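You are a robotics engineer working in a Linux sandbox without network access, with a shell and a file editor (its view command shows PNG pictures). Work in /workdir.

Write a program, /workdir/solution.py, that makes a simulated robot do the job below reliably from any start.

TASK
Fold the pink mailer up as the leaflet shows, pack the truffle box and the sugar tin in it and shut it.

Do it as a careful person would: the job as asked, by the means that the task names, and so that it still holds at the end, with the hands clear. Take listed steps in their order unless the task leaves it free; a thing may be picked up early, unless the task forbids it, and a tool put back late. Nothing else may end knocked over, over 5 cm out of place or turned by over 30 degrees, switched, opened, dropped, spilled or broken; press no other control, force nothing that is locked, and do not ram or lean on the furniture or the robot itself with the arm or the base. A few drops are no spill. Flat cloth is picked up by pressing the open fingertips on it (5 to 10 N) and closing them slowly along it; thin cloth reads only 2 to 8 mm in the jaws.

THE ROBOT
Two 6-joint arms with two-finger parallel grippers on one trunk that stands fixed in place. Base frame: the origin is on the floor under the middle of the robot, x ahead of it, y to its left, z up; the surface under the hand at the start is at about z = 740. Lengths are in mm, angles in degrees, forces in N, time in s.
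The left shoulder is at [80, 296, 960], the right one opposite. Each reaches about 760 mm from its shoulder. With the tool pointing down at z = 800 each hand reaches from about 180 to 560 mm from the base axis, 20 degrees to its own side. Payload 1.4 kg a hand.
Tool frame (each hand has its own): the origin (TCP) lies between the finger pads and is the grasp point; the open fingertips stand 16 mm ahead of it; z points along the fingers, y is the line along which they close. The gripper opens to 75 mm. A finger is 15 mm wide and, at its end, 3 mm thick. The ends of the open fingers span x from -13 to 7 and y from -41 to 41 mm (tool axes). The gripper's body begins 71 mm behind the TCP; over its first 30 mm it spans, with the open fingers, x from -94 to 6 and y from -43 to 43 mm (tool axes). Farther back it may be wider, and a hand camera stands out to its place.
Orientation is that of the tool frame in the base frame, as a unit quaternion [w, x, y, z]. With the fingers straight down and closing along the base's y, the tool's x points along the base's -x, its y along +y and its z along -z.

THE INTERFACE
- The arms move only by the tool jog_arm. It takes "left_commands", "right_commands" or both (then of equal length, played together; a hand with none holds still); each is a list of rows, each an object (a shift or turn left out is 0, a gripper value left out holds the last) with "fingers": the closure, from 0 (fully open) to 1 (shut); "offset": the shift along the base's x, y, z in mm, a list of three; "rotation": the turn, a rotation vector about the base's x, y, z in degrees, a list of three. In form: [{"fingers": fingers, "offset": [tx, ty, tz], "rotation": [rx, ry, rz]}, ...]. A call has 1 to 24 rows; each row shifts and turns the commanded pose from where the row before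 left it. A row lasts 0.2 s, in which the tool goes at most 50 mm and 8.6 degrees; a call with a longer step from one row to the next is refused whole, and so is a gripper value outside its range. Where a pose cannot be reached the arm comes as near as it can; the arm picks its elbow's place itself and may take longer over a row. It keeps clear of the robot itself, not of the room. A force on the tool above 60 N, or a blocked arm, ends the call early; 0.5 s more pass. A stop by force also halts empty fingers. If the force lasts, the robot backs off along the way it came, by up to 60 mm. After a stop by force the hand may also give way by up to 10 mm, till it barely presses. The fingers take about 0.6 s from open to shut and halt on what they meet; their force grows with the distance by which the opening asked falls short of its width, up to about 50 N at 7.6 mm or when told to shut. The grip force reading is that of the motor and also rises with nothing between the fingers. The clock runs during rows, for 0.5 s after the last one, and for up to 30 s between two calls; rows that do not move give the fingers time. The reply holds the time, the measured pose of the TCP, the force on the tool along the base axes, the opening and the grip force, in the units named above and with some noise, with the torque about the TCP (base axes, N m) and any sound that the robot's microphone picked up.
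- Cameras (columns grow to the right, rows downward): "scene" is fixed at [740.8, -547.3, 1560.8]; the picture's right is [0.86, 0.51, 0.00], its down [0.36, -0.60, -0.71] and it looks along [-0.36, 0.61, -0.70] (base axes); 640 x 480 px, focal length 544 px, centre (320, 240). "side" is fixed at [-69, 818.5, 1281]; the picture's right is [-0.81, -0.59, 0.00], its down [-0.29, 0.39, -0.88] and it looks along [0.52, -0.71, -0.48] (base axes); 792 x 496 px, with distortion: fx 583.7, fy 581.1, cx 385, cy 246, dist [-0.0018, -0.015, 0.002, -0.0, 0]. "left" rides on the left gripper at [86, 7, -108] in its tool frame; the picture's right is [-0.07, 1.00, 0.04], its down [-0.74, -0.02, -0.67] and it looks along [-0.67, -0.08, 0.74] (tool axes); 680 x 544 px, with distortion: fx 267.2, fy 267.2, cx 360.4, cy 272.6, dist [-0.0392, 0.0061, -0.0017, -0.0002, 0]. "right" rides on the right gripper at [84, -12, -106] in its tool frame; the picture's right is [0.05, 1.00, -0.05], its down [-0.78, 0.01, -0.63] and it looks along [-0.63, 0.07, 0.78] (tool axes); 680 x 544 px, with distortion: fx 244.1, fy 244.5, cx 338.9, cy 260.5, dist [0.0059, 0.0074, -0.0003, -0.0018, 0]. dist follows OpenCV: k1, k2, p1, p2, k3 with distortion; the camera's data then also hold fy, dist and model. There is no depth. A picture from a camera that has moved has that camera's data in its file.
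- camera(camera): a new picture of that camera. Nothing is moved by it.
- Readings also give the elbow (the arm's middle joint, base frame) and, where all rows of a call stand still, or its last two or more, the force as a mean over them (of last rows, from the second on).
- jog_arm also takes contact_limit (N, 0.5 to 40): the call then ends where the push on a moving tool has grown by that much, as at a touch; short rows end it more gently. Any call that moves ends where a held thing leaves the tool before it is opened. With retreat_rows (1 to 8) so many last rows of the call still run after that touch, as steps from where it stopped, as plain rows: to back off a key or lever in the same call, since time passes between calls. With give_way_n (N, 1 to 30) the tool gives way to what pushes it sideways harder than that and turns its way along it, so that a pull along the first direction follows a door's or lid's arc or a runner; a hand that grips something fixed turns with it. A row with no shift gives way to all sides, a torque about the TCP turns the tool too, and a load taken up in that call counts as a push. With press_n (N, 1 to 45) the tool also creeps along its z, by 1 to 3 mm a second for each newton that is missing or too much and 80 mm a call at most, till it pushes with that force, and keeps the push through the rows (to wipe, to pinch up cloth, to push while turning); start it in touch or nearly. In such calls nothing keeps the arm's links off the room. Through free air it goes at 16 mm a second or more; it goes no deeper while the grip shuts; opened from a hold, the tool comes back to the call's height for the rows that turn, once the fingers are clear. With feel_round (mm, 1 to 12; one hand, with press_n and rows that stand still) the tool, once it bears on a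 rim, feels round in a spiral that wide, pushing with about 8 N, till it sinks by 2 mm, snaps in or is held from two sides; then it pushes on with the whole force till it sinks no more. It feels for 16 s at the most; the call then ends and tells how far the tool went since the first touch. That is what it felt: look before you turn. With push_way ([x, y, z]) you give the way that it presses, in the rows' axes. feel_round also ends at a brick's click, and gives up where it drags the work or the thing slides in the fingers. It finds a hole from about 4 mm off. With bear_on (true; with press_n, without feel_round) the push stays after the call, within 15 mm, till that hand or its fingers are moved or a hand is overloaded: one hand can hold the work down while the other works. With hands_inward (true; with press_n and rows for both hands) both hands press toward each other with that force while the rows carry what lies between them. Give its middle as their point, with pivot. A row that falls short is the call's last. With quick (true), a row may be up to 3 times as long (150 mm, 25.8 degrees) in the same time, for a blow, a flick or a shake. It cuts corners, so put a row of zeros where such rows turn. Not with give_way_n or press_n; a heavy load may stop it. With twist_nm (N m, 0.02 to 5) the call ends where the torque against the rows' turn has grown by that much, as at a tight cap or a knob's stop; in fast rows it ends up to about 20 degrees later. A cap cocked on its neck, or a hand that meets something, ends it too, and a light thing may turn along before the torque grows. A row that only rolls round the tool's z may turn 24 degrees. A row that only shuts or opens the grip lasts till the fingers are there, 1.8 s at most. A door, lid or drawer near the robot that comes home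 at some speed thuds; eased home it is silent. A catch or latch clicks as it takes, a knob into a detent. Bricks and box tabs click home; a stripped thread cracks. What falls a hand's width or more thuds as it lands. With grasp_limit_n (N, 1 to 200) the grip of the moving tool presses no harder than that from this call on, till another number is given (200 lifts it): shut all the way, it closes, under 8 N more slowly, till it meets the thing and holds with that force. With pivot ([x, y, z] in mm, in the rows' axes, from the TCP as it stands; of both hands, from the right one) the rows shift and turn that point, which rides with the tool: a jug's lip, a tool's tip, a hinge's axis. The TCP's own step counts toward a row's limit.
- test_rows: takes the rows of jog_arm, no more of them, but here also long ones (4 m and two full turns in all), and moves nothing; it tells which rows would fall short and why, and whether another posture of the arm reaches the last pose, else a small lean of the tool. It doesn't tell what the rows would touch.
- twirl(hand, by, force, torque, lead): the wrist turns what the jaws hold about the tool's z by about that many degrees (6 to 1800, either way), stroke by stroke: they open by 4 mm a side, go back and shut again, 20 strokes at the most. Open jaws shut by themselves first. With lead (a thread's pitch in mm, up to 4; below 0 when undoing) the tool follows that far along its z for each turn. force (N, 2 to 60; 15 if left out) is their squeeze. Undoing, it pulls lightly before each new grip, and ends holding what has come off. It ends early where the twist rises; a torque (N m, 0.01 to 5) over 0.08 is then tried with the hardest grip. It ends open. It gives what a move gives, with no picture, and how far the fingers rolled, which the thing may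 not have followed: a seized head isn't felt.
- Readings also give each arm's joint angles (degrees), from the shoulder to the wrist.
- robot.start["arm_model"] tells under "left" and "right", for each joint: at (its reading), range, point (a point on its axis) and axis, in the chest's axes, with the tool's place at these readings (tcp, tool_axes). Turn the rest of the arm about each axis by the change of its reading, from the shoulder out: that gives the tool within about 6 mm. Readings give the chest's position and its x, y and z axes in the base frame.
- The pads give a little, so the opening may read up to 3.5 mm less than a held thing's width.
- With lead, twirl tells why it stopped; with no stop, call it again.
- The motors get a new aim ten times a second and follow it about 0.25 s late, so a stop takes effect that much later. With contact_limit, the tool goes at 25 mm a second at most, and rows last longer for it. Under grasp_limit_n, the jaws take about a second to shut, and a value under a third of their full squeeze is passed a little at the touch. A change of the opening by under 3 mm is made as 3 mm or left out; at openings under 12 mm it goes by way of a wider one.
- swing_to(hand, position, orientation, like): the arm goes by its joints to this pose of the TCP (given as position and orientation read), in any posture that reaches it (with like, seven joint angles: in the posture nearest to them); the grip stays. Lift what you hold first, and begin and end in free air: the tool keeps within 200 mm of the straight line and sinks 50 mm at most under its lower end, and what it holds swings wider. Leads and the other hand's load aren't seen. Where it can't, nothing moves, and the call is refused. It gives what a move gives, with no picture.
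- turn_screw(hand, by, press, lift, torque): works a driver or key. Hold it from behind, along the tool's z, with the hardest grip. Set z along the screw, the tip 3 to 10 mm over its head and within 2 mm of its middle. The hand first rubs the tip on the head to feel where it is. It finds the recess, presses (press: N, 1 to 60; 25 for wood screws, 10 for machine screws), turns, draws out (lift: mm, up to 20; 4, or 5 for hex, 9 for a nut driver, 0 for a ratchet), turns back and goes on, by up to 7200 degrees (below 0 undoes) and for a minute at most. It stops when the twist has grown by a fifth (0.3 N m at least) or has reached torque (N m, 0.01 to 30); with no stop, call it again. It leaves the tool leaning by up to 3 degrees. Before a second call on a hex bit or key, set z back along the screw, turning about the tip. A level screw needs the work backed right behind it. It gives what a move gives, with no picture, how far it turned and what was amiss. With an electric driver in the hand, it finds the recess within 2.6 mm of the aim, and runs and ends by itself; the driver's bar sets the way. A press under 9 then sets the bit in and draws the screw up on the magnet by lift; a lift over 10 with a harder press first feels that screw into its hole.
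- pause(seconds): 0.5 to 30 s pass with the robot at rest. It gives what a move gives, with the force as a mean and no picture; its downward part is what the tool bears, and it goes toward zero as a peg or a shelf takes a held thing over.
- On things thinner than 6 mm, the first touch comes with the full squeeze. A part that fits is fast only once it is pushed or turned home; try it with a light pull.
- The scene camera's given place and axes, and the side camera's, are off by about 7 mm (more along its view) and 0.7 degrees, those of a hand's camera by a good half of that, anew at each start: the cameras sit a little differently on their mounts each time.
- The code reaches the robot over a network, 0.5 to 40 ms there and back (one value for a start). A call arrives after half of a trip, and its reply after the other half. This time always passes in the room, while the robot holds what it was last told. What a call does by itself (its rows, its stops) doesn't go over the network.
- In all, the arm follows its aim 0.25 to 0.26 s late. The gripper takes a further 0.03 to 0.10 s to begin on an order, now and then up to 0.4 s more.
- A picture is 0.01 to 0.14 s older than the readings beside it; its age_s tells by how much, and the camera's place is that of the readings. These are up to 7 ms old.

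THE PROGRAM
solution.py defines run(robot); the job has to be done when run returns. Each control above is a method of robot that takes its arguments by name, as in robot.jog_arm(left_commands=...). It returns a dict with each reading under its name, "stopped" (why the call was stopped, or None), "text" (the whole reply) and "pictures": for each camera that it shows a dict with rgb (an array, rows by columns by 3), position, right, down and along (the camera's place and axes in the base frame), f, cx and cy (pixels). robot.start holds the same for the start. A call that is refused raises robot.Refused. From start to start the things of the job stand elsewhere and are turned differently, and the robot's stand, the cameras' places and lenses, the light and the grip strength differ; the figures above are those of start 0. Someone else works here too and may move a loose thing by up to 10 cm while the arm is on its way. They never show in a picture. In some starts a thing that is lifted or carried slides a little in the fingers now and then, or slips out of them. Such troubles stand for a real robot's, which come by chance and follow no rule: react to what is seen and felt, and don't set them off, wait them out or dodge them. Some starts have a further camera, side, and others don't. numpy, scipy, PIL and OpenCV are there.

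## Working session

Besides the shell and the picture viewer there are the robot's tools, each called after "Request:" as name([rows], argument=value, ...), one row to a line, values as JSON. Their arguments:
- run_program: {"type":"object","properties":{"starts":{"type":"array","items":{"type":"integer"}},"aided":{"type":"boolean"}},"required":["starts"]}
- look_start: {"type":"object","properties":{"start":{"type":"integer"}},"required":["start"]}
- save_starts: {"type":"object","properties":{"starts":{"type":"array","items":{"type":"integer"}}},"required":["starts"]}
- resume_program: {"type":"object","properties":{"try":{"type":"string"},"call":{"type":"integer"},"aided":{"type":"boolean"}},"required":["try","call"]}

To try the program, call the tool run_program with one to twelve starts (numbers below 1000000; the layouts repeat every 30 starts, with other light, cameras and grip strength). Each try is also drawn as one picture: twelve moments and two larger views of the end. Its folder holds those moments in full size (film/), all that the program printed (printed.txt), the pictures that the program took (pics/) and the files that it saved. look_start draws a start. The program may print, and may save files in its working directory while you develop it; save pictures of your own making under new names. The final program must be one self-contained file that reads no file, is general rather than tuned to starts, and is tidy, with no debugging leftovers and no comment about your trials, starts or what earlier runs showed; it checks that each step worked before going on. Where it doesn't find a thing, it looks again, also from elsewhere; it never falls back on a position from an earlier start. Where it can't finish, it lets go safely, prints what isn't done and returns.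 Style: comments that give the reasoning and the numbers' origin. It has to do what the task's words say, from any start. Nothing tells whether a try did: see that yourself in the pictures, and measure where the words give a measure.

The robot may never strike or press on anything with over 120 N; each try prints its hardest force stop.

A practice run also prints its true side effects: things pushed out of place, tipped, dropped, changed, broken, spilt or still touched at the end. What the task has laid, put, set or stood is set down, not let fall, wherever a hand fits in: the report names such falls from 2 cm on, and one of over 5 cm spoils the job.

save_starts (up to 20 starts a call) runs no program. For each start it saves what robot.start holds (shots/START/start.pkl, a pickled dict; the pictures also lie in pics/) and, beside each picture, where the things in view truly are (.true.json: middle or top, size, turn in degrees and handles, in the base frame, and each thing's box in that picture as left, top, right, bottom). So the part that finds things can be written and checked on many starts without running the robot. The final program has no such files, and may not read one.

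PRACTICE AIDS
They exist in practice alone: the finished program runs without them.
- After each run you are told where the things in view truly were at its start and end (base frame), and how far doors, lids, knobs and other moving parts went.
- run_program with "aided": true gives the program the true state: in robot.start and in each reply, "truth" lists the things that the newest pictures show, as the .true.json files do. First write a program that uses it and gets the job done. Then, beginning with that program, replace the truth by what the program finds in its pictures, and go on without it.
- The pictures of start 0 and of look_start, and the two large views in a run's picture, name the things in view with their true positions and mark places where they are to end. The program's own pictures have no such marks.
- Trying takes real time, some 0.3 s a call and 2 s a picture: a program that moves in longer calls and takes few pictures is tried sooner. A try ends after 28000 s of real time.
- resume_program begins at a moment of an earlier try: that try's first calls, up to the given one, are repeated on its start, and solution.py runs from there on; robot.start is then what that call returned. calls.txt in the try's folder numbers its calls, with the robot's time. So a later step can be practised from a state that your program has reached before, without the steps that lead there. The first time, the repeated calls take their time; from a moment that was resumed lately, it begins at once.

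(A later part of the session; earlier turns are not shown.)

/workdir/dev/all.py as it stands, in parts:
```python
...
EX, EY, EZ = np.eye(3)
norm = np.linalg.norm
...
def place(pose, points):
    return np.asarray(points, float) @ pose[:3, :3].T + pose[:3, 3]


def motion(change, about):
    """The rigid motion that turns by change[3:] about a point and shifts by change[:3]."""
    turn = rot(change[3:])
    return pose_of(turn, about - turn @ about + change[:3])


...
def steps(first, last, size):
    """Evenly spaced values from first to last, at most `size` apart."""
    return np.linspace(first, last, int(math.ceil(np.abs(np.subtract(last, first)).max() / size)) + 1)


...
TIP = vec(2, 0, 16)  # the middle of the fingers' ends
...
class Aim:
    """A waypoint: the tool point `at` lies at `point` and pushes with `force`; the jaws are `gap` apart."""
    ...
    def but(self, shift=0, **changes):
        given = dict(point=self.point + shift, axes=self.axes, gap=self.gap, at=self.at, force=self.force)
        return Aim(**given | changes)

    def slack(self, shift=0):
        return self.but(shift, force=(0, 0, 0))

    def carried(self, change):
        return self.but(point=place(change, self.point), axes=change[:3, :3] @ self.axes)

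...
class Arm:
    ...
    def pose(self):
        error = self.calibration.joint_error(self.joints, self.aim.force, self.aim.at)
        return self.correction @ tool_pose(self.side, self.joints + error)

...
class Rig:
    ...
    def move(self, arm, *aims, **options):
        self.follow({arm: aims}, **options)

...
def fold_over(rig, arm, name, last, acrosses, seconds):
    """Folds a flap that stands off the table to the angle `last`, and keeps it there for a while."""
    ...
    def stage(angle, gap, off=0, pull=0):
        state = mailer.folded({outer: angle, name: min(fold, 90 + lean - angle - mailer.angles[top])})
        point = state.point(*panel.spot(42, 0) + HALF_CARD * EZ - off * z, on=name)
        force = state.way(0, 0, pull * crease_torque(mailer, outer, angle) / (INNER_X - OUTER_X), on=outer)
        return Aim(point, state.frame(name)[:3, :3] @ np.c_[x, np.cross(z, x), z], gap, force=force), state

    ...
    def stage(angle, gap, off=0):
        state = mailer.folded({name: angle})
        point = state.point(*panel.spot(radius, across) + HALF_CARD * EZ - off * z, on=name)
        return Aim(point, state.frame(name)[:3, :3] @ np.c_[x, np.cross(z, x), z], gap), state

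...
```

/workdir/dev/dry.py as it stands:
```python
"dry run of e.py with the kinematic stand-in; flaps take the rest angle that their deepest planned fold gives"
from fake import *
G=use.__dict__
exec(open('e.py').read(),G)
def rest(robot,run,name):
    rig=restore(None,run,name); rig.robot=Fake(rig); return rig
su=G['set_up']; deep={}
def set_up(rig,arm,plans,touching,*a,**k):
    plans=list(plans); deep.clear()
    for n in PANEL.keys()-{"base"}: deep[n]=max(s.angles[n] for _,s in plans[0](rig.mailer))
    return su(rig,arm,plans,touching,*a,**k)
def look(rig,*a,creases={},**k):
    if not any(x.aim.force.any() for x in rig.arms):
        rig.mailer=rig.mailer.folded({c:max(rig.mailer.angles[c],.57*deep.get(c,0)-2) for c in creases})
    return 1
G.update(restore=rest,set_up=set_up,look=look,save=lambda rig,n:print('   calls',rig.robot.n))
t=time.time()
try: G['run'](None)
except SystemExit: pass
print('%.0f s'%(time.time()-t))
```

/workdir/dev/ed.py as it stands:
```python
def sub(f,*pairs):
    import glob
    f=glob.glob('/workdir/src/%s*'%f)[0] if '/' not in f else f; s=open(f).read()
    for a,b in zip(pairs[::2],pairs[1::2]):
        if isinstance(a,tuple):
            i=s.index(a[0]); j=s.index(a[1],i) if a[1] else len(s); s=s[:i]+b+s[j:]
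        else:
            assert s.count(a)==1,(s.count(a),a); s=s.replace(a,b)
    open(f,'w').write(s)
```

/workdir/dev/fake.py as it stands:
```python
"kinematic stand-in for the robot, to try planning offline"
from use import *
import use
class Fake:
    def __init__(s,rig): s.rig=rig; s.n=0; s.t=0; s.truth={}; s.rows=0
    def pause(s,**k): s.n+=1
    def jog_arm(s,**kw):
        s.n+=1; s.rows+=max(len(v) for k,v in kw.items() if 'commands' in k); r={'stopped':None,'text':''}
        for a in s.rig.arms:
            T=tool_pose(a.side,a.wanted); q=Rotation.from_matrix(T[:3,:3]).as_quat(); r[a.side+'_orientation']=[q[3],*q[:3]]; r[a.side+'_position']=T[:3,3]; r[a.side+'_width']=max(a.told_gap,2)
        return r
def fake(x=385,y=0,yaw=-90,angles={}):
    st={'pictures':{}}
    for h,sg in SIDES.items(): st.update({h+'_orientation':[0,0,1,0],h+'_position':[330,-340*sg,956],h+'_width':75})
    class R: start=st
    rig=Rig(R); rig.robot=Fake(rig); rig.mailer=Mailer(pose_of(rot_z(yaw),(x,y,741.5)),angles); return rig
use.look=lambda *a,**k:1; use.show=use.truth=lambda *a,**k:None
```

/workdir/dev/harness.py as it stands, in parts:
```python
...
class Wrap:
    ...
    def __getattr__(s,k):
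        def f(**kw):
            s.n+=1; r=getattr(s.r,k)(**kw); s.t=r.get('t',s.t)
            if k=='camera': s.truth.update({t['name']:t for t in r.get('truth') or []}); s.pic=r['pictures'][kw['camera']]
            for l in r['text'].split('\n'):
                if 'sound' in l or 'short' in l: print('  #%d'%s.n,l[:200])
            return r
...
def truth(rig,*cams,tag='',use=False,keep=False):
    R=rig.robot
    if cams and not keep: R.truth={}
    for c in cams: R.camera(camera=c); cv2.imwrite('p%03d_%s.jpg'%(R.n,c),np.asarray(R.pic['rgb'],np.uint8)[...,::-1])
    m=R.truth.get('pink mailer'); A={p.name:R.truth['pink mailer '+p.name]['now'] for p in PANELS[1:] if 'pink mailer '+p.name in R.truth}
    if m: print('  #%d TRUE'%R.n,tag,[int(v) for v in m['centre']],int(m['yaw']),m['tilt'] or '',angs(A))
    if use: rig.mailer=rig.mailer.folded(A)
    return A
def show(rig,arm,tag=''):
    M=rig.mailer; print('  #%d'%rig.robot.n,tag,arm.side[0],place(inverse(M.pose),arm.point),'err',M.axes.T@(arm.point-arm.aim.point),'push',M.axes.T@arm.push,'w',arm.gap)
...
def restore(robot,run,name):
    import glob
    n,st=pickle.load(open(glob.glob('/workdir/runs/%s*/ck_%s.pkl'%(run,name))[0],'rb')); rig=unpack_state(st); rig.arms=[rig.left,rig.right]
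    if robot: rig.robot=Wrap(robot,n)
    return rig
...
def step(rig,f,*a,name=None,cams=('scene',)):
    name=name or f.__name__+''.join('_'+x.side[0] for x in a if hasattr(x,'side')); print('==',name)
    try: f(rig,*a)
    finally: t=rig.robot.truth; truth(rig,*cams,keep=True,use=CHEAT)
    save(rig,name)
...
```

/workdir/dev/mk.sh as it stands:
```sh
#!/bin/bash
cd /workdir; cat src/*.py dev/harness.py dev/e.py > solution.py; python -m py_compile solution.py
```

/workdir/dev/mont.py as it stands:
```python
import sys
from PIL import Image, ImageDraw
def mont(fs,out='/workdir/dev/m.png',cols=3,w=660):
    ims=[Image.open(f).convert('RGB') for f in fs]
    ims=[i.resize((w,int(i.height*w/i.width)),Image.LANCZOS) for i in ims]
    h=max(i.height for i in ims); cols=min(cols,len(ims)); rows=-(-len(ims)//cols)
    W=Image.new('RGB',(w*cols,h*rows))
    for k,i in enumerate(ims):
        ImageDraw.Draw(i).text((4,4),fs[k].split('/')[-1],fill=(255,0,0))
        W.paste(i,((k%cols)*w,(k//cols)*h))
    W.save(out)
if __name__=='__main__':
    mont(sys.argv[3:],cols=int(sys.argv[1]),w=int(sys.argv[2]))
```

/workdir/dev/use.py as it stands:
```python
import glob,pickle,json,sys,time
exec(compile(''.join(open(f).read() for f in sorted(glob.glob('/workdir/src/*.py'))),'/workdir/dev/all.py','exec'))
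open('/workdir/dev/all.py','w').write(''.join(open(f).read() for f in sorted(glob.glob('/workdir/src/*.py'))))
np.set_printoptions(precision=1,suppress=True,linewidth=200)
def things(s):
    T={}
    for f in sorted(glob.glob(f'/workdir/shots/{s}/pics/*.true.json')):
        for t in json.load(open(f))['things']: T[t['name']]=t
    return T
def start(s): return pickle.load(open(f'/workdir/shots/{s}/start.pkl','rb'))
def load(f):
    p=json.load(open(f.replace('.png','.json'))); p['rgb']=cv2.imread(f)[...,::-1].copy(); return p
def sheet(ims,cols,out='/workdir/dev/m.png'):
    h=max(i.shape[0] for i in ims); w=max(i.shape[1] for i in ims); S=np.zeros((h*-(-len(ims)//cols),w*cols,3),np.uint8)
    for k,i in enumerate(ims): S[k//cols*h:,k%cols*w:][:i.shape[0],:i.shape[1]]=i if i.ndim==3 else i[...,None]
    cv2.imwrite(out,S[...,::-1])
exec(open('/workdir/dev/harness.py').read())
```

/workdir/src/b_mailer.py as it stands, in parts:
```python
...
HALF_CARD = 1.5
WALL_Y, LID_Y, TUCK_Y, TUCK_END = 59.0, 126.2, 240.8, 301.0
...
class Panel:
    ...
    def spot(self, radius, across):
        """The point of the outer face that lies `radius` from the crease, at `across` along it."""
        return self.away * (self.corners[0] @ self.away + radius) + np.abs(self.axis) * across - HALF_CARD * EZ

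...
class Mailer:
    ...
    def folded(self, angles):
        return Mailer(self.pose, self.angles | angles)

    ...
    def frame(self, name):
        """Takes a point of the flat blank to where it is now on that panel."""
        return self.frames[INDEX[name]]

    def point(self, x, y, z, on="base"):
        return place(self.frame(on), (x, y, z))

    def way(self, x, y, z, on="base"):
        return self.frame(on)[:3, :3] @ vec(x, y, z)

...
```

Request:
resume_program(try="050_start21", call=69, aided=true)

```text
start 21: the program crashed; ended at 264 s after 75 calls; force stops 0; side effects: none; picture: runs/051_start21/film.png
truly, at the start (base frame, mm): pink mailer middle [382.0, 38.0, 747.0], turned -86.0 degrees; truffle box middle [544.0, 301.0, 755.0], turned 23.0 degrees; pink mailer inside top [386.0, 38.0, 748.0], turned -86.0 degrees; sugar tin middle [346.0, -356.0, 754.0], turned 160.0 degrees; pink mailer right front ear middle [300.0, -85.0, 747.0], turned to -0.0 degrees (shut 90.0, open 0.0); pink mailer right wall top middle [394.0, -126.0, 746.0], turned to 0.0 degrees (shut 90.0, open 0.0); pink mailer right outer wall middle [392.0, -89.0, 747.0], turned to -0.0 degrees (shut 90.0, open 0.0); pink mailer right inner wall middle [397.0, -162.0, 746.0], turned to 0.0 degrees (shut 90.0, open 0.0); copper post middle [259.0, 445.0, 776.0], turned 49.0 degrees; copper post middle [250.0, 502.0, 776.0], turned -23.0 degrees; copper post middle [292.0, 380.0, 776.0], turned -50.0 degrees; pink mailer front wall middle [290.0, 30.0, 747.0], turned to 0.0 degrees (shut 90.0, open 0.0); copper post middle [254.0, 605.0, 776.0], turned -49.0 degrees; pink mailer right back ear middle [482.0, -71.0, 747.0], turned to -0.0 degrees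 (shut 90.0, open 0.0); pink mailer back wall middle [474.0, 45.0, 747.0], turned to 0.0 degrees (shut 90.0, open 0.0); napkin holder middle [477.0, 493.0, 760.0], turned -79.0 degrees
truly, at the end (base frame, mm): pink mailer middle [382.0, 38.0, 746.0], turned -85.0 degrees; truffle box middle [544.0, 301.0, 755.0], turned 23.0 degrees; pink mailer inside top [386.0, 38.0, 748.0], turned -85.0 degrees; sugar tin middle [346.0, -356.0, 754.0], turned 160.0 degrees; pink mailer right back ear middle [480.0, -39.0, 772.0], turned to 101.3 degrees (shut 90.0, open 0.0); pink mailer back wall middle [474.0, 45.0, 746.0], turned to -0.0 degrees (shut 90.0, open 0.0); pink mailer left back ear middle [466.0, 131.0, 773.0], turned to 97.7 degrees (shut 90.0, open 0.0); pink mailer front wall middle [326.0, 33.0, 780.0], turned to 95.4 degrees (shut 90.0, open 0.0); pink mailer left outer wall middle [372.0, 164.0, 747.0], turned to 0.0 degrees (shut 90.0, open 0.0); pink mailer left front ear middle [300.0, 141.0, 780.0], turned to -42.2 degrees (shut 90.0, open 0.0); pink mailer right outer wall middle [392.0, -89.0, 747.0], turned to 0.0 degrees (shut 90.0, open 0.0); pink mailer right lid wing middle [574.0, -54.0, 747.0], turned to 0.0 degrees (shut 90.0, open 0.0); pink mailer left wall top middle [369.0, 201.0, 747.0], turned to -0.0 degrees (shut 90.0, open 0.0); pink mailer lid middle [565.0, 52.0, 747.0], turned to 0.0 degrees (shut 90.0, open 0.0); pink mailer right wall top middle [395.0, -126.0, 747.0], turned to -0.0 degrees (shut 90.0, open 0.0); pink mailer right front ear middle [317.0, -77.0, 780.0], turned to -42.2 degrees (shut 90.0, open 0.0)
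truly, parts that move: pink mailer right front ear turns from 90 (shut) to 0 (open) degrees: -0 at the start, -74.4 to -0 on the way, -42.2 at the end; pink mailer right wall top turns from 90 (shut) to 0 (open) degrees: 0 at the start, 0 to 0 on the way, -0 at the end; pink mailer right outer wall turns from 90 (shut) to 0 (open) degrees: -0 at the start, -0 to -0 on the way, 0 at the end; pink mailer right inner wall turns from 90 (shut) to 0 (open) degrees: 0 at the start, 0 to 0 on the way, -0 at the end; pink mailer front wall turns from 90 (shut) to 0 (open) degrees: 0 at the start, 0 to 160 on the way, 95.4 at the end; pink mailer right back ear turns from 90 (shut) to 0 (open) degrees: -0 at the start, -0 to 172 on the way, 101.3 at the end; pink mailer back wall turns from 90 (shut) to 0 (open) degrees: 0 at the start, 0 to 0 on the way, -0 at the end; pink mailer left inner wall turns from 90 (shut) to 0 (open) degrees: -0 at the start, -0 to -0 on the way, -0 at the end
== fw
   {'name': 'front wall', 'last': 149, 'across': 50, 'pitch': 20} [-70.  33.] [ 6.1 -2.1 -7.7]
  #79  r [42.1 -9.4 27.7] err [-7.9  6.3 -0.1] push [  1.1   0.6 -19.8] w 35.8
  #80 TRUE  [382, 38, 746] -85  fw=160 lfe=-74 rfe=-74
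  #85 TRUE  [382, 38, 746] -85  fw=95 lfe=-42 rfe=-42
CK fw call 85 t 165
== crease_back_ear_l
   {'name': 'left back ear', 'last': 50, 'across': 85, 'pitch': 0} [ 0. 85.] [-4.6  0.8 -8.8]
  #93  l [-146.5   83.7   -1.6] err [-0.5 -1.3  1.5] push [ 8.   0.2 -3.4] w 36.7
  #100 TRUE  [382, 38, 747] -85  fw=95 lfe=-42 lbe=24
   {'name': 'left back ear', 'last': 160, 'across': 85, 'pitch': 20} [70. 85.] [-0.2  2.6 -9.7]
  #108  l [-51.   83.5  10.7] err [ 0.9 -1.5 -4.8] push [-0.4 -0.8 -0.8] w 36.0
  #109 TRUE  [382, 38, 747] -85  fw=95 lbe=166
  #114 TRUE  [382, 38, 747] -85  fw=95 lbe=98
CK crease_back_ear_l call 114 t 214
== crease_back_ear_r
   {'name': 'right back ear', 'last': 50, 'across': 85, 'pitch': 0} [-45.  85.] [ 2.2  1.4 -9.7]
  #122  r [146.9  84.5  -0.8] err [ 0.9 -0.5  1.9] push [-8.4  0.4 -4.3] w 36.7
  #129 TRUE  [382, 38, 747] -85  fw=95 lbe=98 rbe=22
   {'name': 'right back ear', 'last': 160, 'across': 85, 'pitch': 20} [-20.  40.] [ 5.8  2.8 -7.7]
  #137  r [53.4 83.4  8.4] err [ 1.4 -1.6 -7. ] push [-0.  -0.6 -2.4] w 35.9
  #138 TRUE  [382, 38, 746] -85  fw=95 lfe=-42 lbe=98 rbe=172
  #143 TRUE  [382, 38, 746] -85  fw=95 lfe=-42 lbe=98 rfe=-42 rbe=101
CK crease_back_ear_r call 143 t 264
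== crease_front_ear_r
   room -inf
  #144 TRUE  [382, 38, 746] -85  fw=95 lfe=-42 lbe=98 rfe=-42 rbe=101
FAIL Trouble('the hands find no room') [('step', 1386), ('crease_front_ear', 1244), ('turn_flap', 1230), ('set_up', 1019), ('choose', 969)]
```

```bash
cd /workdir/dev
python - <<'E'
from ed import sub
sub('i_',
('    def stage(angle, gap, off=0):\n        state = mailer.folded({name: angle})\n        point = state.point(*panel.spot(radius, across) + HALF_CARD * EZ - off * z','def turn_flap'),
'''    def stage(angle, gap, off=0):
        state = mailer.folded({name: angle, panel.parent: min(mailer.angles[panel.parent], 92 if angle > 20 else 180)})
        axes = state.folded({name: max(angle, 0)}).frame(name)[:3, :3] @ np.c_[x, np.cross(z, x), z]
        return Aim(state.point(*panel.spot(radius, across) + HALF_CARD * EZ, on=name) - off * axes[:, 2], axes, gap), state

    # The wrist cannot turn much more than 150 degrees, so a flap that is bent backward is first pushed straight.
    first, rest = mailer.angles[name], 0.6 * last
    return [stage(first, 56, 50), stage(first, 56), stage(max(first, 0), 56),
            *(stage(angle, 0) for angle in np.r_[steps(max(first, 0), last, 7.5), steps(last, rest, 7.5)]),
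            stage(rest, 24), stage(rest, 24), stage(rest, 24, 50)]


''',
'''    start, astride, *aims = set_up(rig, arm, plans, [name], partial(floor_holds, columns=(70, 130)))''','''    start, astride, straight, *aims = set_up(rig, arm, plans, [name], partial(floor_holds, columns=(70, 130)))''',
'''    rig.move(arm, start, astride, speed=15)
    rig.move(arm, aims[0], rest=3)
    show''','''    rig.move(arm, start, astride, straight, speed=15)
    rig.move(arm, aims[0], rest=3)
    show''','fold_over(rig, arm, name, 160, [85], 5)','fold_over(rig, arm, name, 148, [85], 5)','"front wall", 149, acrosses, 10','"front wall", 154, acrosses, 6')
E
cat > e.py <<'E'
CHEAT=True; VERBOSE=False
def main(robot):
    global CHUNK
    rig=restore(robot,'051_start21','crease_back_ear_r'); L,R=rig.arms; arm=R; name='front wall'
    step(rig,crease_front_ear,R); step(rig,crease_side,R); step(rig,raise_side,R); step(rig,raise_back_wall,L)
    def rep(): show(rig,R); truth(rig,'right')
    CHUNK=3; step(rig,roll_side,R); assert norm(R.point-R.aim.point)<25
    b=R.aim
    rig.move(R,b.but(point=place(b.pose,TIP),at=TIP,gap=0),rest=2); rep()
E
python dry.py; ./mk.sh
```

```text
== crease_front_ear_r
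   {'name': 'right front ear', 'last': 150, 'radius': 40, 'across': -100, 'slant': 8, 'camera_side': -1} [-130.    0.] [ 2.2  4.1 -8.8]
   calls 9
== crease_side_r
   {'name': 'right inner wall', 'last': 66, 'across': 0, 'pitch': 0} [-20.   0.] [ 1.7  1.9 -9.7]
   calls 20
== raise_side_r
   {'side': 'right', 'last': 88, 'lean': 25, 'slant': 10} [-45.   0.] [ 5.8 -2.7 -7.7]
   calls 32
== raise_back_wall_l
   room 5
   ('above', '5 arms link-3 link-1') [-0. 12.] [-3.1  3.6 -8.8]
   {'side': 'left'} [-0. 12.] [-3.1  3.6 -8.8]
   calls 47
== roll_side_r
   {'side': 'right', 'across': 20, 'slant': 42} [-89.7  19.3] [ 0.   6.2 -7.9]
   calls 57
4 s
```

Request:
resume_program(try="051_start21", call=143, aided=true)

```text
start 21: the program ran to its end; ended at 408 s after 88 calls; force stops 0; side effects: gift left back ear is still touched; gift right side is still touched; gift right inner is still touched; gift right roll is still touched; picture: runs/052_start21/film.png
truly, at the start (base frame, mm): pink mailer middle [382.0, 38.0, 747.0], turned -86.0 degrees; truffle box middle [544.0, 301.0, 755.0], turned 23.0 degrees; pink mailer inside top [386.0, 38.0, 748.0], turned -86.0 degrees; sugar tin middle [346.0, -356.0, 754.0], turned 160.0 degrees; pink mailer right front ear middle [300.0, -85.0, 747.0], turned to -0.0 degrees (shut 90.0, open 0.0); pink mailer right wall top middle [394.0, -126.0, 746.0], turned to 0.0 degrees (shut 90.0, open 0.0); pink mailer right outer wall middle [392.0, -89.0, 747.0], turned to -0.0 degrees (shut 90.0, open 0.0); pink mailer right inner wall middle [397.0, -162.0, 746.0], turned to 0.0 degrees (shut 90.0, open 0.0); copper post middle [259.0, 445.0, 776.0], turned 49.0 degrees; copper post middle [250.0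, 502.0, 776.0], turned -23.0 degrees; copper post middle [292.0, 380.0, 776.0], turned -50.0 degrees; pink mailer front wall middle [290.0, 30.0, 747.0], turned to 0.0 degrees (shut 90.0, open 0.0); copper post middle [254.0, 605.0, 776.0], turned -49.0 degrees; pink mailer right back ear middle [482.0, -71.0, 747.0], turned to -0.0 degrees (shut 90.0, open 0.0); pink mailer back wall middle [474.0, 45.0, 747.0], turned to 0.0 degrees (shut 90.0, open 0.0); napkin holder middle [477.0, 493.0, 760.0], turned -79.0 degrees
truly, at the end (base frame, mm): pink mailer middle [382.0, 35.0, 746.0], turned -85.0 degrees; truffle box middle [544.0, 301.0, 755.0], turned 23.0 degrees; pink mailer inside top [386.0, 35.0, 748.0], turned -85.0 degrees; sugar tin middle [346.0, -356.0, 754.0], turned 160.0 degrees; pink mailer right outer wall middle [390.0, -58.0, 780.0], turned to 90.2 degrees (shut 90.0, open 0.0); pink mailer right inner wall middle [389.0, -52.0, 782.0], turned to 107.0 degrees (shut 90.0, open 0.0); pink mailer right front ear middle [358.0, -58.0, 778.0], turned to 89.7 degrees (shut 90.0, open 0.0); pink mailer left back ear middle [407.0, 128.0, 780.0], turned to 88.8 degrees (shut 90.0, open 0.0); pink mailer right back ear middle [423.0, -52.0, 780.0], turned to 89.8 degrees (shut 90.0, open 0.0); pink mailer right wall top middle [390.0, -54.0, 815.0], turned to 73.2 degrees (shut 90.0, open 0.0); pink mailer left outer wall middle [370.0, 161.0, 747.0], turned to 0.2 degrees (shut 90.0, open 0.0); pink mailer left wall top middle [367.0, 198.0, 747.0], turned to 0.0 degrees (shut 90.0, open 0.0); pink mailer left front ear middle [296.0, 137.0, 779.0], turned to -42.1 degrees (shut 90.0, open 0.0); pink mailer front wall middle [323.0, 30.0, 780.0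], turned to 91.1 degrees (shut 90.0, open 0.0); pink mailer back wall middle [441.0, 40.0, 780.0], turned to 88.1 degrees (shut 90.0, open 0.0); pink mailer left lid wing middle [435.0, 147.0, 871.0], turned to 0.4 degrees (shut 90.0, open 0.0)
truly, parts that move: pink mailer right front ear turns from 90 (shut) to 0 (open) degrees: -0 at the start, -74.4 to 149.3 on the way, 89.7 at the end; pink mailer right wall top turns from 90 (shut) to 0 (open) degrees: 0 at the start, -0.1 to 77.3 on the way, 73.2 at the end; pink mailer right outer wall turns from 90 (shut) to 0 (open) degrees: -0 at the start, -0 to 90.4 on the way, 90.2 at the end; pink mailer right inner wall turns from 90 (shut) to 0 (open) degrees: 0 at the start, 0 to 109.7 on the way, 107 at the end; pink mailer front wall turns from 90 (shut) to 0 (open) degrees: 0 at the start, 0 to 160 on the way, 91.1 at the end; pink mailer right back ear turns from 90 (shut) to 0 (open) degrees: -0 at the start, -0 to 172 on the way, 89.8 at the end; pink mailer back wall turns from 90 (shut) to 0 (open) degrees: 0 at the start, 0 to 92.3 on the way, 88.1 at the end; pink mailer left outer wall turns from 90 (shut) to 0 (open) degrees: 0 at the start, 0 to 0.2 on the way, 0.2 at the end
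5.   0.] [ 5.8 -2.7 -7.7]
  #190 TRUE  [382, 37, 747] -85  fw=92 lfe=-42 lbe=98 rfe=88 rbe=101 row=50 rwt=3 riw=30
CK raise_side_r call 190 t 354
== raise_back_wall_l
   {'side': 'left'} [-0. 12.] [-3.   3.6 -8.8]
  #204  l [-91.8  34.6  48.5] err [ -1.8 -12.6  -1.2] push [-0.3 -0.2 -8. ] w 2.6
  #205 TRUE  [382, 37, 747] -85  fw=92 bw=53 tf=-1 lfe=-42 lbe=90 rfe=88 rbe=101
  #207  l [-89.8  11.7  27.1] err [-1.5 -1.1 -1.4] push [ 0.2 -0.2 -7.9] w 2.6
  #208 TRUE  [382, 37, 746] -85  fw=92 bw=87 tf=-1 lfe=-42 lbe=90 rfe=88 rbe=101 row=50
CK raise_back_wall_l call 208 t 390
== roll_side_r
   {'side': 'right', 'across': 20, 'slant': 42} [-88.3  12.8] [ 0.  6. -8.]
  #211  r [143.9  22.3  67.7] err [0.7 2.3 2.3] push [-0.9  0.6 -1.2] w 75.0
  #212 TRUE  [382, 37, 746] -85  fw=92 bw=87 lfe=-42 lbe=90 rfe=88 rbe=101 row=52 rwt=3 riw=30
  #213  r [116.7  21.7  79.2] err [0.3 1.7 0.7] push [-0.6 -0.6 -0.6] w 75.0
  #214 TRUE  [382, 37, 746] -85  bw=87 lfe=-42 lbe=90 rfe=89 rbe=101 row=73 rwt=3 riw=30
  #215  r [88.9 18.9 80.5] err [ 2.1 -1.1 -0.5] push [-4.3  2.5 -3.9] w 74.9
  #216 TRUE  [382, 37, 746] -85  bw=87 lfe=-42 lbe=90 rfe=90 rbe=101 row=90 rwt=9 riw=39
  #217  r [83.2 21.4 78.4] err [1.4 1.4 1.4] push [-4.6  1.1 -9.3] w 75.0
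  #218 TRUE  [382, 37, 746] -85  bw=87 lfe=-42 lbe=91 rfe=91 rbe=101 row=90 rwt=25 riw=55
  #219  r [79.8 20.7 68.3] err [ 1.   0.7 -3.4] push [-0.5 -1.6 -7.6] w 75.0
  #220 TRUE  [382, 37, 746] -85  bw=87 lfe=-42 lbe=90 rfe=90 rbe=101 row=90 rwt=69 riw=55
  #221  r [79.5 16.6 58.9] err [ 1.5 -3.4 -6.6] push [ 0.2 -0.7 -9.5] w 59.8
  #222 TRUE  [382, 37, 746] -85  bw=87 lfe=-42 lbe=90 rfe=89 rbe=90 row=88 rwt=77 riw=66
  #223  r [79.8 -2.9 22.7] err [  9.1 -22.9 -26.5] push [ 3.1 -2.6 -0.2] w 37.7
  #224 TRUE  [381, 35, 746] -85  fw=91 bw=88 lfe=-42 lbe=89 rfe=90 rbe=90 row=89 rwt=73 riw=97
  #225  r [80.1 -1.4  9.9] err [  7.2 -21.4 -13. ] push [-0.4  3.3 -8.2] w 24.2
  #226 TRUE  [381, 35, 746] -85  fw=91 bw=88 lfe=-42 lbe=89 rfe=90 rbe=90 row=90 rwt=72 riw=100
  #227  r [87.8  0.1  9.7] err [  2.9 -19.9 -11.2] push [ 1.1  2.5 -5.8] w 10.9
  #228 TRUE  [381, 35, 746] -85  fw=91 bw=88 lfe=-42 lbe=89 rfe=90 rbe=90 row=90 rwt=69 riw=110
  #229 TRUE  [381, 35, 746] -85  fw=91 bw=88 lfe=-42 lbe=89 rfe=90 rbe=90 row=90 rwt=69 riw=110
CK roll_side_r call 229 t 407
  #230  r [94.1  3.7 11.8] err [  3.2 -19.3 -11.7] push [ 1.   2.3 -5.4] w 8.6
  #231 TRUE  [382, 35, 746] -85  fw=91 bw=88 lfe=-42 lbe=89 rfe=90 rbe=90 row=90 rwt=73 riw=107
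```

```bash
cd /workdir/dev; python -c "
from use import *
for r in ('046','048','049','052'): print(restore(None,r+'_start21','roll_side_r').clicks)
"; tail -3 ../runs/052_start21/calls.txt | cut -c1-600
cat > e.py <<'E'
CHEAT=True; VERBOSE=False
QUIET='lfe lbe rfe rbe'.split()
def main(robot):
    global CHUNK
    rig=restore(robot,'052_start21','roll_side_r'); L,R=rig.arms; arm=R; M=rig.mailer
    def rep(): show(rig,R); truth(rig,'right'); print(rig.clicks)
    b=R.aim; b=Aim(place(R.pose,TIP)+15*EZ,b.axes,14)
    rig.move(R,b)
    b=b.but(gap=0)
    rig.move(R,b,rest=2); rep()
    a=L.aim
    rig.move(L,a.carried(motion(np.r_[0, 0, 0, rig.mailer.way(3, 0, 0)], rig.mailer.point(0, WALL_Y, 0)))); rep()
    for f,t in ((12,0),(20,0),(20,-6),(20,-12),(20,0),(20,8)):
        rig.move(R,b.but(force=-f*EZ).carried(motion(np.r_[0,0,0,M.way(0,t,0)],M.point(90,0,30)))); rep()
    rig.move(R,b); rig.move(R,b.but(gap=40),rest=2); rep()
    print(robot.pause(seconds=.5)['text'])
E
python dry.py; ./mk.sh
```

```text
0
0
0
0
229 406.9 s camera
230 408.1 s jog_arm
231 408.1 s camera
0
0
0
0
0
0
0
0
0
FAIL AttributeError("'NoneType' object has no attribute 'pause'") []
0 s
```

Request:
resume_program(try="052_start21", call=229, aided=true)

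```text
start 21: the program crashed; ended at 413 s after 9 calls; force stops 0; side effects: gift left back ear is still touched; gift right side is still touched; gift right inner is still touched; picture: runs/053_start21/film.png
truly, at the start (base frame, mm): pink mailer middle [382.0, 38.0, 747.0], turned -86.0 degrees; truffle box middle [544.0, 301.0, 755.0], turned 23.0 degrees; pink mailer inside top [386.0, 38.0, 748.0], turned -86.0 degrees; sugar tin middle [346.0, -356.0, 754.0], turned 160.0 degrees; pink mailer right front ear middle [300.0, -85.0, 747.0], turned to -0.0 degrees (shut 90.0, open 0.0); pink mailer right wall top middle [394.0, -126.0, 746.0], turned to 0.0 degrees (shut 90.0, open 0.0); pink mailer right outer wall middle [392.0, -89.0, 747.0], turned to -0.0 degrees (shut 90.0, open 0.0); pink mailer right inner wall middle [397.0, -162.0, 746.0], turned to 0.0 degrees (shut 90.0, open 0.0); copper post middle [259.0, 445.0, 776.0], turned 49.0 degrees; copper post middle [250.0, 502.0, 776.0], turned -23.0 degrees; copper post middle [292.0, 380.0, 776.0], turned -50.0 degrees; pink mailer front wall middle [290.0, 30.0, 747.0], turned to 0.0 degrees (shut 90.0, open 0.0); copper post middle [254.0, 605.0, 776.0], turned -49.0 degrees; pink mailer right back ear middle [482.0, -71.0, 747.0], turned to -0.0 degrees (shut 90.0, open 0.0); pink mailer back wall middle [474.0, 45.0, 747.0], turned to 0.0 degrees (shut 90.0, open 0.0); napkin holder middle [477.0, 493.0, 760.0], turned -79.0 degrees
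truly, at the end (base frame, mm): pink mailer middle [378.0, 31.0, 746.0], turned -87.0 degrees; truffle box middle [544.0, 301.0, 755.0], turned 23.0 degrees; pink mailer inside top [382.0, 31.0, 748.0], turned -87.0 degrees; sugar tin middle [346.0, -356.0, 754.0], turned 160.0 degrees; pink mailer right outer wall middle [383.0, -62.0, 780.0], turned to 90.0 degrees (shut 90.0, open 0.0); pink mailer right inner wall middle [382.0, -56.0, 782.0], turned to 107.1 degrees (shut 90.0, open 0.0); pink mailer right front ear middle [351.0, -61.0, 778.0], turned to 89.6 degrees (shut 90.0, open 0.0); pink mailer left back ear middle [406.0, 122.0, 779.0], turned to 90.2 degrees (shut 90.0, open 0.0); pink mailer right back ear middle [415.0, -57.0, 779.0], turned to 89.6 degrees (shut 90.0, open 0.0); pink mailer right wall top middle [383.0, -59.0, 815.0], turned to 73.1 degrees (shut 90.0, open 0.0); pink mailer left outer wall middle [372.0, 158.0, 747.0], turned to 0.7 degrees (shut 90.0, open 0.0); pink mailer left wall top middle [370.0, 195.0, 747.0], turned to 0.0 degrees (shut 90.0, open 0.0); pink mailer left front ear middle [297.0, 136.0, 779.0], turned to -42.1 degrees (shut 90.0, open 0.0); pink mailer front wall middle [320.0, 28.0, 780.0], turned to 91.1 degrees (shut 90.0, open 0.0); pink mailer back wall middle [437.0, 34.0, 780.0], turned to 89.7 degrees (shut 90.0, open 0.0); pink mailer left lid wing middle [432.0, 141.0, 871.0], turned to 0.4 degrees (shut 90.0, open 0.0)
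truly, parts that move: pink mailer right front ear turns from 90 (shut) to 0 (open) degrees: -0 at the start, -42.2 to 149.3 on the way, 89.6 at the end; pink mailer right wall top turns from 90 (shut) to 0 (open) degrees: 0 at the start, -0.1 to 77.3 on the way, 73.1 at the end; pink mailer right outer wall turns from 90 (shut) to 0 (open) degrees: -0 at the start, -0 to 90.4 on the way, 90 at the end; pink mailer right inner wall turns from 90 (shut) to 0 (open) degrees: 0 at the start, 0 to 110.1 on the way, 107.1 at the end; pink mailer front wall turns from 90 (shut) to 0 (open) degrees: 0 at the start, 0 to 95.9 on the way, 91.1 at the end; pink mailer right back ear turns from 90 (shut) to 0 (open) degrees: -0 at the start, -0 to 101.3 on the way, 89.6 at the end; pink mailer back wall turns from 90 (shut) to 0 (open) degrees: 0 at the start, 0 to 92.3 on the way, 89.7 at the end; pink mailer left back ear turns from 90 (shut) to 0 (open) degrees: 97.7 at the start, 88.8 to 97.7 on the way, 90.2 at the end
   stopped in row 1 (right hand): the held thing left the tool; the commanded pose is now the measured one [-0.7, -0.6, 0.0] [-2.9, -3.1, 1.0]
  #232  r [96.3 -1.3 20.1] err [ 2.7 -4.7 -7. ] push [ 0.5 -1.4  3.3] w 8.6
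  #233 TRUE  [381, 32, 749] -86 2 fw=91 bw=88 low=2 row=90 rwt=73 riw=108
0
  #234  r [97.9 -1.4 19.8] err [ 4.2 -4.8 -7.2] push [ 0.5 -1.8  3.9] w 8.6
  #235 TRUE  [381, 32, 749] -86 2 fw=91 bw=90 low=2 row=90 rwt=73 riw=107
0
  #236  r [96.4 -4.6 16.6] err [  2.7  -7.9 -10.5] push [ 1.  -2.4 -6.9] w 8.6
  #237 TRUE  [378, 31, 747] -87  fw=91 bw=90 row=90 rwt=73 riw=107
0
  #238 right hand out of reach, approached as far as the arm can: row 2 (row 2: the arm would meet the robot's body; short by 16.0 mm and 3.0 degrees)
   out of reach [-0.1, -1.0, 3.8] [1.7, 2.3, 13.9]
FAIL Trouble('a move ended early: out of reach') [('move', 755), ('follow', 749)]
```

```bash
cd /workdir/dev; cat > e.py <<'E'
CHEAT=True; VERBOSE=False
QUIET='lfe lbe rfe rbe'.split()
def main(robot):
    global CHUNK
    rig=restore(robot,'052_start21','roll_side_r'); L,R=rig.arms; arm=R; M=rig.mailer
    def rep(): show(rig,R); truth(rig,'right'); print(rig.clicks or '',end='')
    b=R.aim; b=Aim(place(R.pose,TIP),R.pose[:3,:3],0)
    rig.move(R,b,rest=2); rep()
    for f,t in ((8,0),(8,-6),(8,-12),(8,-18),(8,0),(8,8)):
        rig.move(R,b.but(force=-f*EZ).carried(motion(np.r_[0,0,0,M.way(0,t,0)],M.point(90,0,30)))); rep()
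    rig.move(R,b); truth(rig,'left'); rig.move(R,b.but(gap=60),rest=4); rep()
    print(robot.pause(seconds=.5)['text'])
E
python dry.py; ./mk.sh
```

```text
FAIL AttributeError("'NoneType' object has no attribute 'pause'") []
0 s
```

Request:
resume_program(try="052_start21", call=229, aided=true)

```text
start 21: the program ran to its end; ended at 418 s after 19 calls; force stops 0; side effects: gift left back ear is still touched; picture: runs/054_start21/film.png
truly, at the start (base frame, mm): pink mailer middle [382.0, 38.0, 747.0], turned -86.0 degrees; truffle box middle [544.0, 301.0, 755.0], turned 23.0 degrees; pink mailer inside top [386.0, 38.0, 748.0], turned -86.0 degrees; sugar tin middle [346.0, -356.0, 754.0], turned 160.0 degrees; pink mailer right front ear middle [300.0, -85.0, 747.0], turned to -0.0 degrees (shut 90.0, open 0.0); pink mailer right wall top middle [394.0, -126.0, 746.0], turned to 0.0 degrees (shut 90.0, open 0.0); pink mailer right outer wall middle [392.0, -89.0, 747.0], turned to -0.0 degrees (shut 90.0, open 0.0); pink mailer right inner wall middle [397.0, -162.0, 746.0], turned to 0.0 degrees (shut 90.0, open 0.0); copper post middle [259.0, 445.0, 776.0], turned 49.0 degrees; copper post middle [250.0, 502.0, 776.0], turned -23.0 degrees; copper post middle [292.0, 380.0, 776.0], turned -50.0 degrees; pink mailer front wall middle [290.0, 30.0, 747.0], turned to 0.0 degrees (shut 90.0, open 0.0); copper post middle [254.0, 605.0, 776.0], turned -49.0 degrees; pink mailer right back ear middle [482.0, -71.0, 747.0], turned to -0.0 degrees (shut 90.0, open 0.0); pink mailer back wall middle [474.0, 45.0, 747.0], turned to 0.0 degrees (shut 90.0, open 0.0); napkin holder middle [477.0, 493.0, 760.0], turned -79.0 degrees
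truly, at the end (base frame, mm): pink mailer middle [381.0, 32.0, 746.0], turned -84.0 degrees; truffle box middle [544.0, 301.0, 755.0], turned 23.0 degrees; pink mailer inside top [385.0, 33.0, 748.0], turned -84.0 degrees; sugar tin middle [346.0, -356.0, 754.0], turned 160.0 degrees; pink mailer right outer wall middle [390.0, -61.0, 780.0], turned to 89.8 degrees (shut 90.0, open 0.0); pink mailer right inner wall middle [389.0, -54.0, 782.0], turned to 104.9 degrees (shut 90.0, open 0.0); pink mailer left back ear middle [405.0, 126.0, 779.0], turned to 87.4 degrees (shut 90.0, open 0.0); pink mailer right front ear middle [358.0, -61.0, 778.0], turned to 89.6 degrees (shut 90.0, open 0.0); pink mailer right wall top middle [390.0, -57.0, 814.0], turned to 74.3 degrees (shut 90.0, open 0.0); pink mailer left outer wall middle [368.0, 159.0, 747.0], turned to 0.7 degrees (shut 90.0, open 0.0); pink mailer left wall top middle [364.0, 195.0, 747.0], turned to 0.0 degrees (shut 90.0, open 0.0); pink mailer left front ear middle [294.0, 134.0, 779.0], turned to -42.1 degrees (shut 90.0, open 0.0); pink mailer front wall middle [323.0, 26.0, 780.0], turned to 91.1 degrees (shut 90.0, open 0.0); pink mailer back wall middle [440.0, 38.0, 780.0], turned to 88.3 degrees (shut 90.0, open 0.0); pink mailer left lid wing middle [432.0, 145.0, 871.0], turned to 0.4 degrees (shut 90.0, open 0.0); pink mailer left inner wall middle [360.0, 231.0, 748.0], turned to -0.0 degrees (shut 90.0, open 0.0)
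truly, parts that move: pink mailer right front ear turns from 90 (shut) to 0 (open) degrees: -0 at the start, -0 to 90 on the way, 89.6 at the end; pink mailer right wall top turns from 90 (shut) to 0 (open) degrees: 0 at the start, 0 to 76.1 on the way, 74.3 at the end; pink mailer right outer wall turns from 90 (shut) to 0 (open) degrees: -0 at the start, -0 to 90.4 on the way, 89.8 at the end; pink mailer right inner wall turns from 90 (shut) to 0 (open) degrees: 0 at the start, 0 to 109.7 on the way, 104.9 at the end; pink mailer front wall turns from 90 (shut) to 0 (open) degrees: 0 at the start, 0 to 91.2 on the way, 91.1 at the end; pink mailer right back ear turns from 90 (shut) to 0 (open) degrees: -0 at the start, -0 to -0 on the way, -0 at the end; pink mailer back wall turns from 90 (shut) to 0 (open) degrees: 0 at the start, 0 to 88.6 on the way, 88.3 at the end; pink mailer left back ear turns from 90 (shut) to 0 (open) degrees: 88.8 at the start, 87.4 to 92.8 on the way, 87.4 at the end
  #230  r [94.8  1.6 10.1] err [ 1.2 -1.8 -2. ] push [ 0.3 -0.4  1.3] w 8.6
  #231 TRUE  [382, 35, 746] -85  fw=91 bw=88 row=90 rwt=73 riw=107
  #232  r [93.1  3.1 11.7] err [-0.6 -0.3 -0.4] push [ 0.2 -0.2 -7.5] w 8.6
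  #233 TRUE  [382, 35, 746] -85  fw=91 bw=88 row=90 rwt=73 riw=107
  #234  r [93.7  3.8 11.5] err [-1.8  0.4 -1.1] push [ 1.5 -2.  -2.6] w 9.1
  #235 TRUE  [382, 35, 746] -84  fw=91 bw=88 row=90 rwt=74 riw=106
  #236  r [88.1  6.4 17.6] err [-9.2  3.   4.3] push [ 2.5 -1.6 -2.1] w 9.6
  #237 TRUE  [384, 40, 750] -84 2 fw=91 bw=88 low=2 row=90 rwt=75 riw=105
  #238  r [82.5  7.4 22.4] err [-16.5   4.    8.3] push [ 3.2 -0.7 -2.1] w 10.9
  #239 TRUE  [386, 47, 752] -85 4 fw=91 bw=88 low=4 row=90 rwt=76 riw=104
  #240  r [86.4  5.7 12.7] err [-7.3  2.3  0.7] push [ 0.9 -0.7 -6.7] w 8.6
  #241 TRUE  [383, 43, 747] -85 1 fw=91 bw=88 row=90 rwt=74 riw=106
  #242  r [91.3  5.  12.6] err [0.2 1.6 0.9] push [ -2.3   1.8 -12.1] w 9.4
  #243 TRUE  [384, 38, 751] -86 2 fw=91 bw=88 row=90 rwt=73 riw=107
  #245 TRUE  [380, 32, 748] -84 1 fw=91 bw=89 row=90 rwt=75 riw=105
  #246  r [94.8  3.2 12.4] err [ 1.1 -0.2  0.3] push [-0.   0.1  0. ] w 60.1
  #247 TRUE  [381, 32, 746] -84  fw=91 bw=88 row=90 rwt=74 riw=105
t: 417.8
left_position: [374.5, 118.2, 778.4]
left_orientation: [0.307, -0.026, 0.951, -0.017]
left_contact_force: [-0.1, -0.7, 5.0]
left_mean force: [-0.33, -0.65, 5.13]
left_torque: [-0.05, -0.19, -0.05]
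left_width: 2.6
left_gripper_force: 15.0
left_joint angles: [34.9, 22.1, 0.0, 134.9, -8.2, 108.8, 32.8]
left_elbow: [157.9, 232.0, 1204.9]
right_position: [384.4, -55.8, 769.2]
right_orientation: [0.302, -0.032, 0.952, 0.035]
right_contact_force: [-1.2, -0.6, 1.6]
right_mean force: [-0.78, -0.87, 1.05]
right_torque: [0.0, 0.03, 0.02]
right_width: 60.1
right_gripper_force: 0.1
right_joint angles: [41.1, 30.3, 0.0, 123.8, -4.9, 108.1, 32.2]
right_elbow: [175.1, -199.1, 1188.1]
chest position: [-0.0, 0.1, 960.0]
chest axes: [[1.0, 0.0, 0.0], [0.0, 1.0, 0.0], [0.0, 0.0, 1.0]]
```

```bash
cd /workdir/dev
python - <<'E'
from ed import sub
sub('/workdir/dev/harness.py','''                if 'sound' in l or 'short' in l: print('  #%d'%s.n,l[:200])''','''                if not l.startswith(('left_','right_','chest','t:')): open('texts.txt','a').write('%d %s\\n'%(s.n,l[:300]))
                if re.search('sound|short|click|heard|thud|microph',l): print('  #%d'%s.n,l[:200])''')
E
cat > e.py <<'E'
CHEAT=True; VERBOSE=False
QUIET='lfe lbe rfe rbe'.split()
def main(robot):
    global CHUNK
    rig=restore(robot,'052_start21','raise_back_wall_l'); L,R=rig.arms; arm=R; M=rig.mailer
    def rep(): show(rig,R); truth(rig,'right'); print(rig.clicks or '',end='')
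    step(rig,roll_side,R)
    b=R.aim; b=Aim(place(R.pose,TIP),R.pose[:3,:3],0)
    rig.move(R,b,rest=2); rep()
    rig.move(R,b.but(gap=60),rest=4); rep()
    rig.move(L,L.aim.slack()); rig.move(L,L.aim.but(gap=30),rest=3); rep()
    print(rig.robot.pause(seconds=.5).keys()); truth(rig,'left','scene')
E
./mk.sh
```

```text
(no output)
```

Request:
resume_program(try="052_start21", call=208, aided=true)

```text
start 21: the program ran to its end; ended at 409 s after 15 calls; force stops 0; side effects: the hand isn't clear of gift; picture: runs/055_start21/film.png
truly, at the start (base frame, mm): pink mailer middle [382.0, 38.0, 747.0], turned -86.0 degrees; truffle box middle [544.0, 301.0, 755.0], turned 23.0 degrees; pink mailer inside top [386.0, 38.0, 748.0], turned -86.0 degrees; sugar tin middle [346.0, -356.0, 754.0], turned 160.0 degrees; pink mailer right front ear middle [300.0, -85.0, 747.0], turned to -0.0 degrees (shut 90.0, open 0.0); pink mailer right wall top middle [394.0, -126.0, 746.0], turned to 0.0 degrees (shut 90.0, open 0.0); pink mailer right outer wall middle [392.0, -89.0, 747.0], turned to -0.0 degrees (shut 90.0, open 0.0); pink mailer right inner wall middle [397.0, -162.0, 746.0], turned to 0.0 degrees (shut 90.0, open 0.0); copper post middle [259.0, 445.0, 776.0], turned 49.0 degrees; copper post middle [250.0, 502.0, 776.0], turned -23.0 degrees; copper post middle [292.0, 380.0, 776.0], turned -50.0 degrees; pink mailer front wall middle [290.0, 30.0, 747.0], turned to 0.0 degrees (shut 90.0, open 0.0); copper post middle [254.0, 605.0, 776.0], turned -49.0 degrees; pink mailer right back ear middle [482.0, -71.0, 747.0], turned to -0.0 degrees (shut 90.0, open 0.0); pink mailer back wall middle [474.0, 45.0, 747.0], turned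 to 0.0 degrees (shut 90.0, open 0.0); napkin holder middle [477.0, 493.0, 760.0], turned -79.0 degrees
truly, at the end (base frame, mm): pink mailer middle [384.0, 36.0, 746.0], turned -85.0 degrees; truffle box middle [544.0, 301.0, 755.0], turned 23.0 degrees; pink mailer inside top [388.0, 36.0, 748.0], turned -85.0 degrees; sugar tin middle [346.0, -356.0, 754.0], turned 160.0 degrees; pink mailer right outer wall middle [391.0, -57.0, 780.0], turned to 89.8 degrees (shut 90.0, open 0.0); pink mailer right inner wall middle [391.0, -50.0, 783.0], turned to 107.3 degrees (shut 90.0, open 0.0); pink mailer right front ear middle [359.0, -56.0, 778.0], turned to 89.6 degrees (shut 90.0, open 0.0); pink mailer left back ear middle [414.0, 129.0, 782.0], turned to 89.8 degrees (shut 90.0, open 0.0); pink mailer right back ear middle [428.0, -51.0, 782.0], turned to 89.8 degrees (shut 90.0, open 0.0); pink mailer right wall top middle [391.0, -54.0, 815.0], turned to 71.8 degrees (shut 90.0, open 0.0); pink mailer left outer wall middle [374.0, 163.0, 746.0], turned to -0.0 degrees (shut 90.0, open 0.0); pink mailer left wall top middle [371.0, 199.0, 747.0], turned to 0.0 degrees (shut 90.0, open 0.0); pink mailer left front ear middle [299.0, 139.0, 779.0], turned to -42.1 degrees (shut 90.0, open 0.0); pink mailer front wall middle [326.0, 31.0, 780.0], turned to 91.1 degrees (shut 90.0, open 0.0); pink mailer back wall middle [447.0, 41.0, 780.0], turned to 82.6 degrees (shut 90.0, open 0.0); pink mailer left lid wing middle [451.0, 149.0, 870.0], turned to 0.4 degrees (shut 90.0, open 0.0)
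truly, parts that move: pink mailer right front ear turns from 90 (shut) to 0 (open) degrees: -0 at the start, -42.2 to 149.3 on the way, 89.6 at the end; pink mailer right wall top turns from 90 (shut) to 0 (open) degrees: 0 at the start, -0.1 to 78 on the way, 71.8 at the end; pink mailer right outer wall turns from 90 (shut) to 0 (open) degrees: -0 at the start, -0 to 90.4 on the way, 89.8 at the end; pink mailer right inner wall turns from 90 (shut) to 0 (open) degrees: 0 at the start, 0 to 107.9 on the way, 107.3 at the end; pink mailer front wall turns from 90 (shut) to 0 (open) degrees: 0 at the start, 0 to 95.9 on the way, 91.1 at the end; pink mailer right back ear turns from 90 (shut) to 0 (open) degrees: -0 at the start, -0 to 101.3 on the way, 89.8 at the end; pink mailer back wall turns from 90 (shut) to 0 (open) degrees: 0 at the start, 0 to 92.3 on the way, 82.6 at the end; pink mailer left back ear turns from 90 (shut) to 0 (open) degrees: 97.7 at the start, 88.9 to 97.7 on the way, 89.8 at the end
== roll_side_r
   {'side': 'right', 'across': 20, 'slant': 42} [-88.3  12.8] [ 0.  6. -8.]
  #213 TRUE  [382, 37, 746] -85  fw=91 bw=88 row=90 rwt=69 riw=107
CK roll_side_r call 213 t 403
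  #214  r [92.5  4.2 10.5] err [ 3.1 -2.3 -1.8] push [-0.3  0.3  0.2] w 8.5
  #215 TRUE  [382, 36, 747] -85  fw=91 bw=88 row=90 rwt=72 riw=108
  #216  r [91.3  4.3 10.1] err [ 1.9 -2.1 -2.3] push [ 0.3 -0.4  1.5] w 60.2
  #217 TRUE  [382, 36, 746] -85  fw=91 bw=88 row=90 rwt=72 riw=107
  #219  r [91.4  4.4 10.1] err [ 2.  -2.  -2.3] push [ 0.3 -0.5  1.5] w 60.2
  #220 TRUE  [384, 36, 746] -85  fw=91 bw=83 row=90 rwt=72 riw=107
dict_keys(['stopped', 'text', 't', 'left_position', 'left_orientation', 'left_contact_force', 'left_mean force', 'left_torque', 'left_width', 'left_gripper_force', 'left_joint angles', 'left_elbow', 'right_position', 'right_orientation', 'right_contact_force', 'right_mean force', 'right_torque', 'right_width', 'right_gripper_force', 'right_joint angles', 'right_elbow', 'chest position', 'chest axes', 'truth', 'pictures'])
  #223 TRUE  [384, 36, 746] -85  fw=91 bw=83 row=90 rwt=72 riw=107
```

```bash
cd /workdir/runs/055_start21; cut -c1-200 texts.txt | head -30; ls
```

```text
209 right joints allow a turn about the tool's z of: [90.0, -150.0]
210 taken
211 left joints allow a turn about the tool's z of: [160.0, -80.0]
211 right joints allow a turn about the tool's z of: [80.0, -160.0]
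212 left joints allow a turn about the tool's z of: [160.0, -80.0]
212 right joints allow a turn about the tool's z of: [80.0, -150.0]
213 taken
214 right joints allow a turn about the tool's z of: [80.0, -160.0]
215 taken
216 right joints allow a turn about the tool's z of: [80.0, -160.0]
217 taken
218 left joints allow a turn about the tool's z of: [160.0, -80.0]
219 left joints allow a turn about the tool's z of: [160.0, -80.0]
220 taken
222 taken
223 taken
calls.txt
ck_roll_side_r.pkl
film
film.png
look210.pkl
p213_scene.jpg
p215_right.jpg
p217_right.jpg
p220_right.jpg
p222_left.jpg
p223_scene.jpg
pics
printed.txt
solution.py
texts.txt
```

```bash
cd /workdir/dev; python mont.py 2 680 ../runs/055_start21/p220_right.jpg ../runs/055_start21/p222_left.jpg
```

```text
(no output)
```

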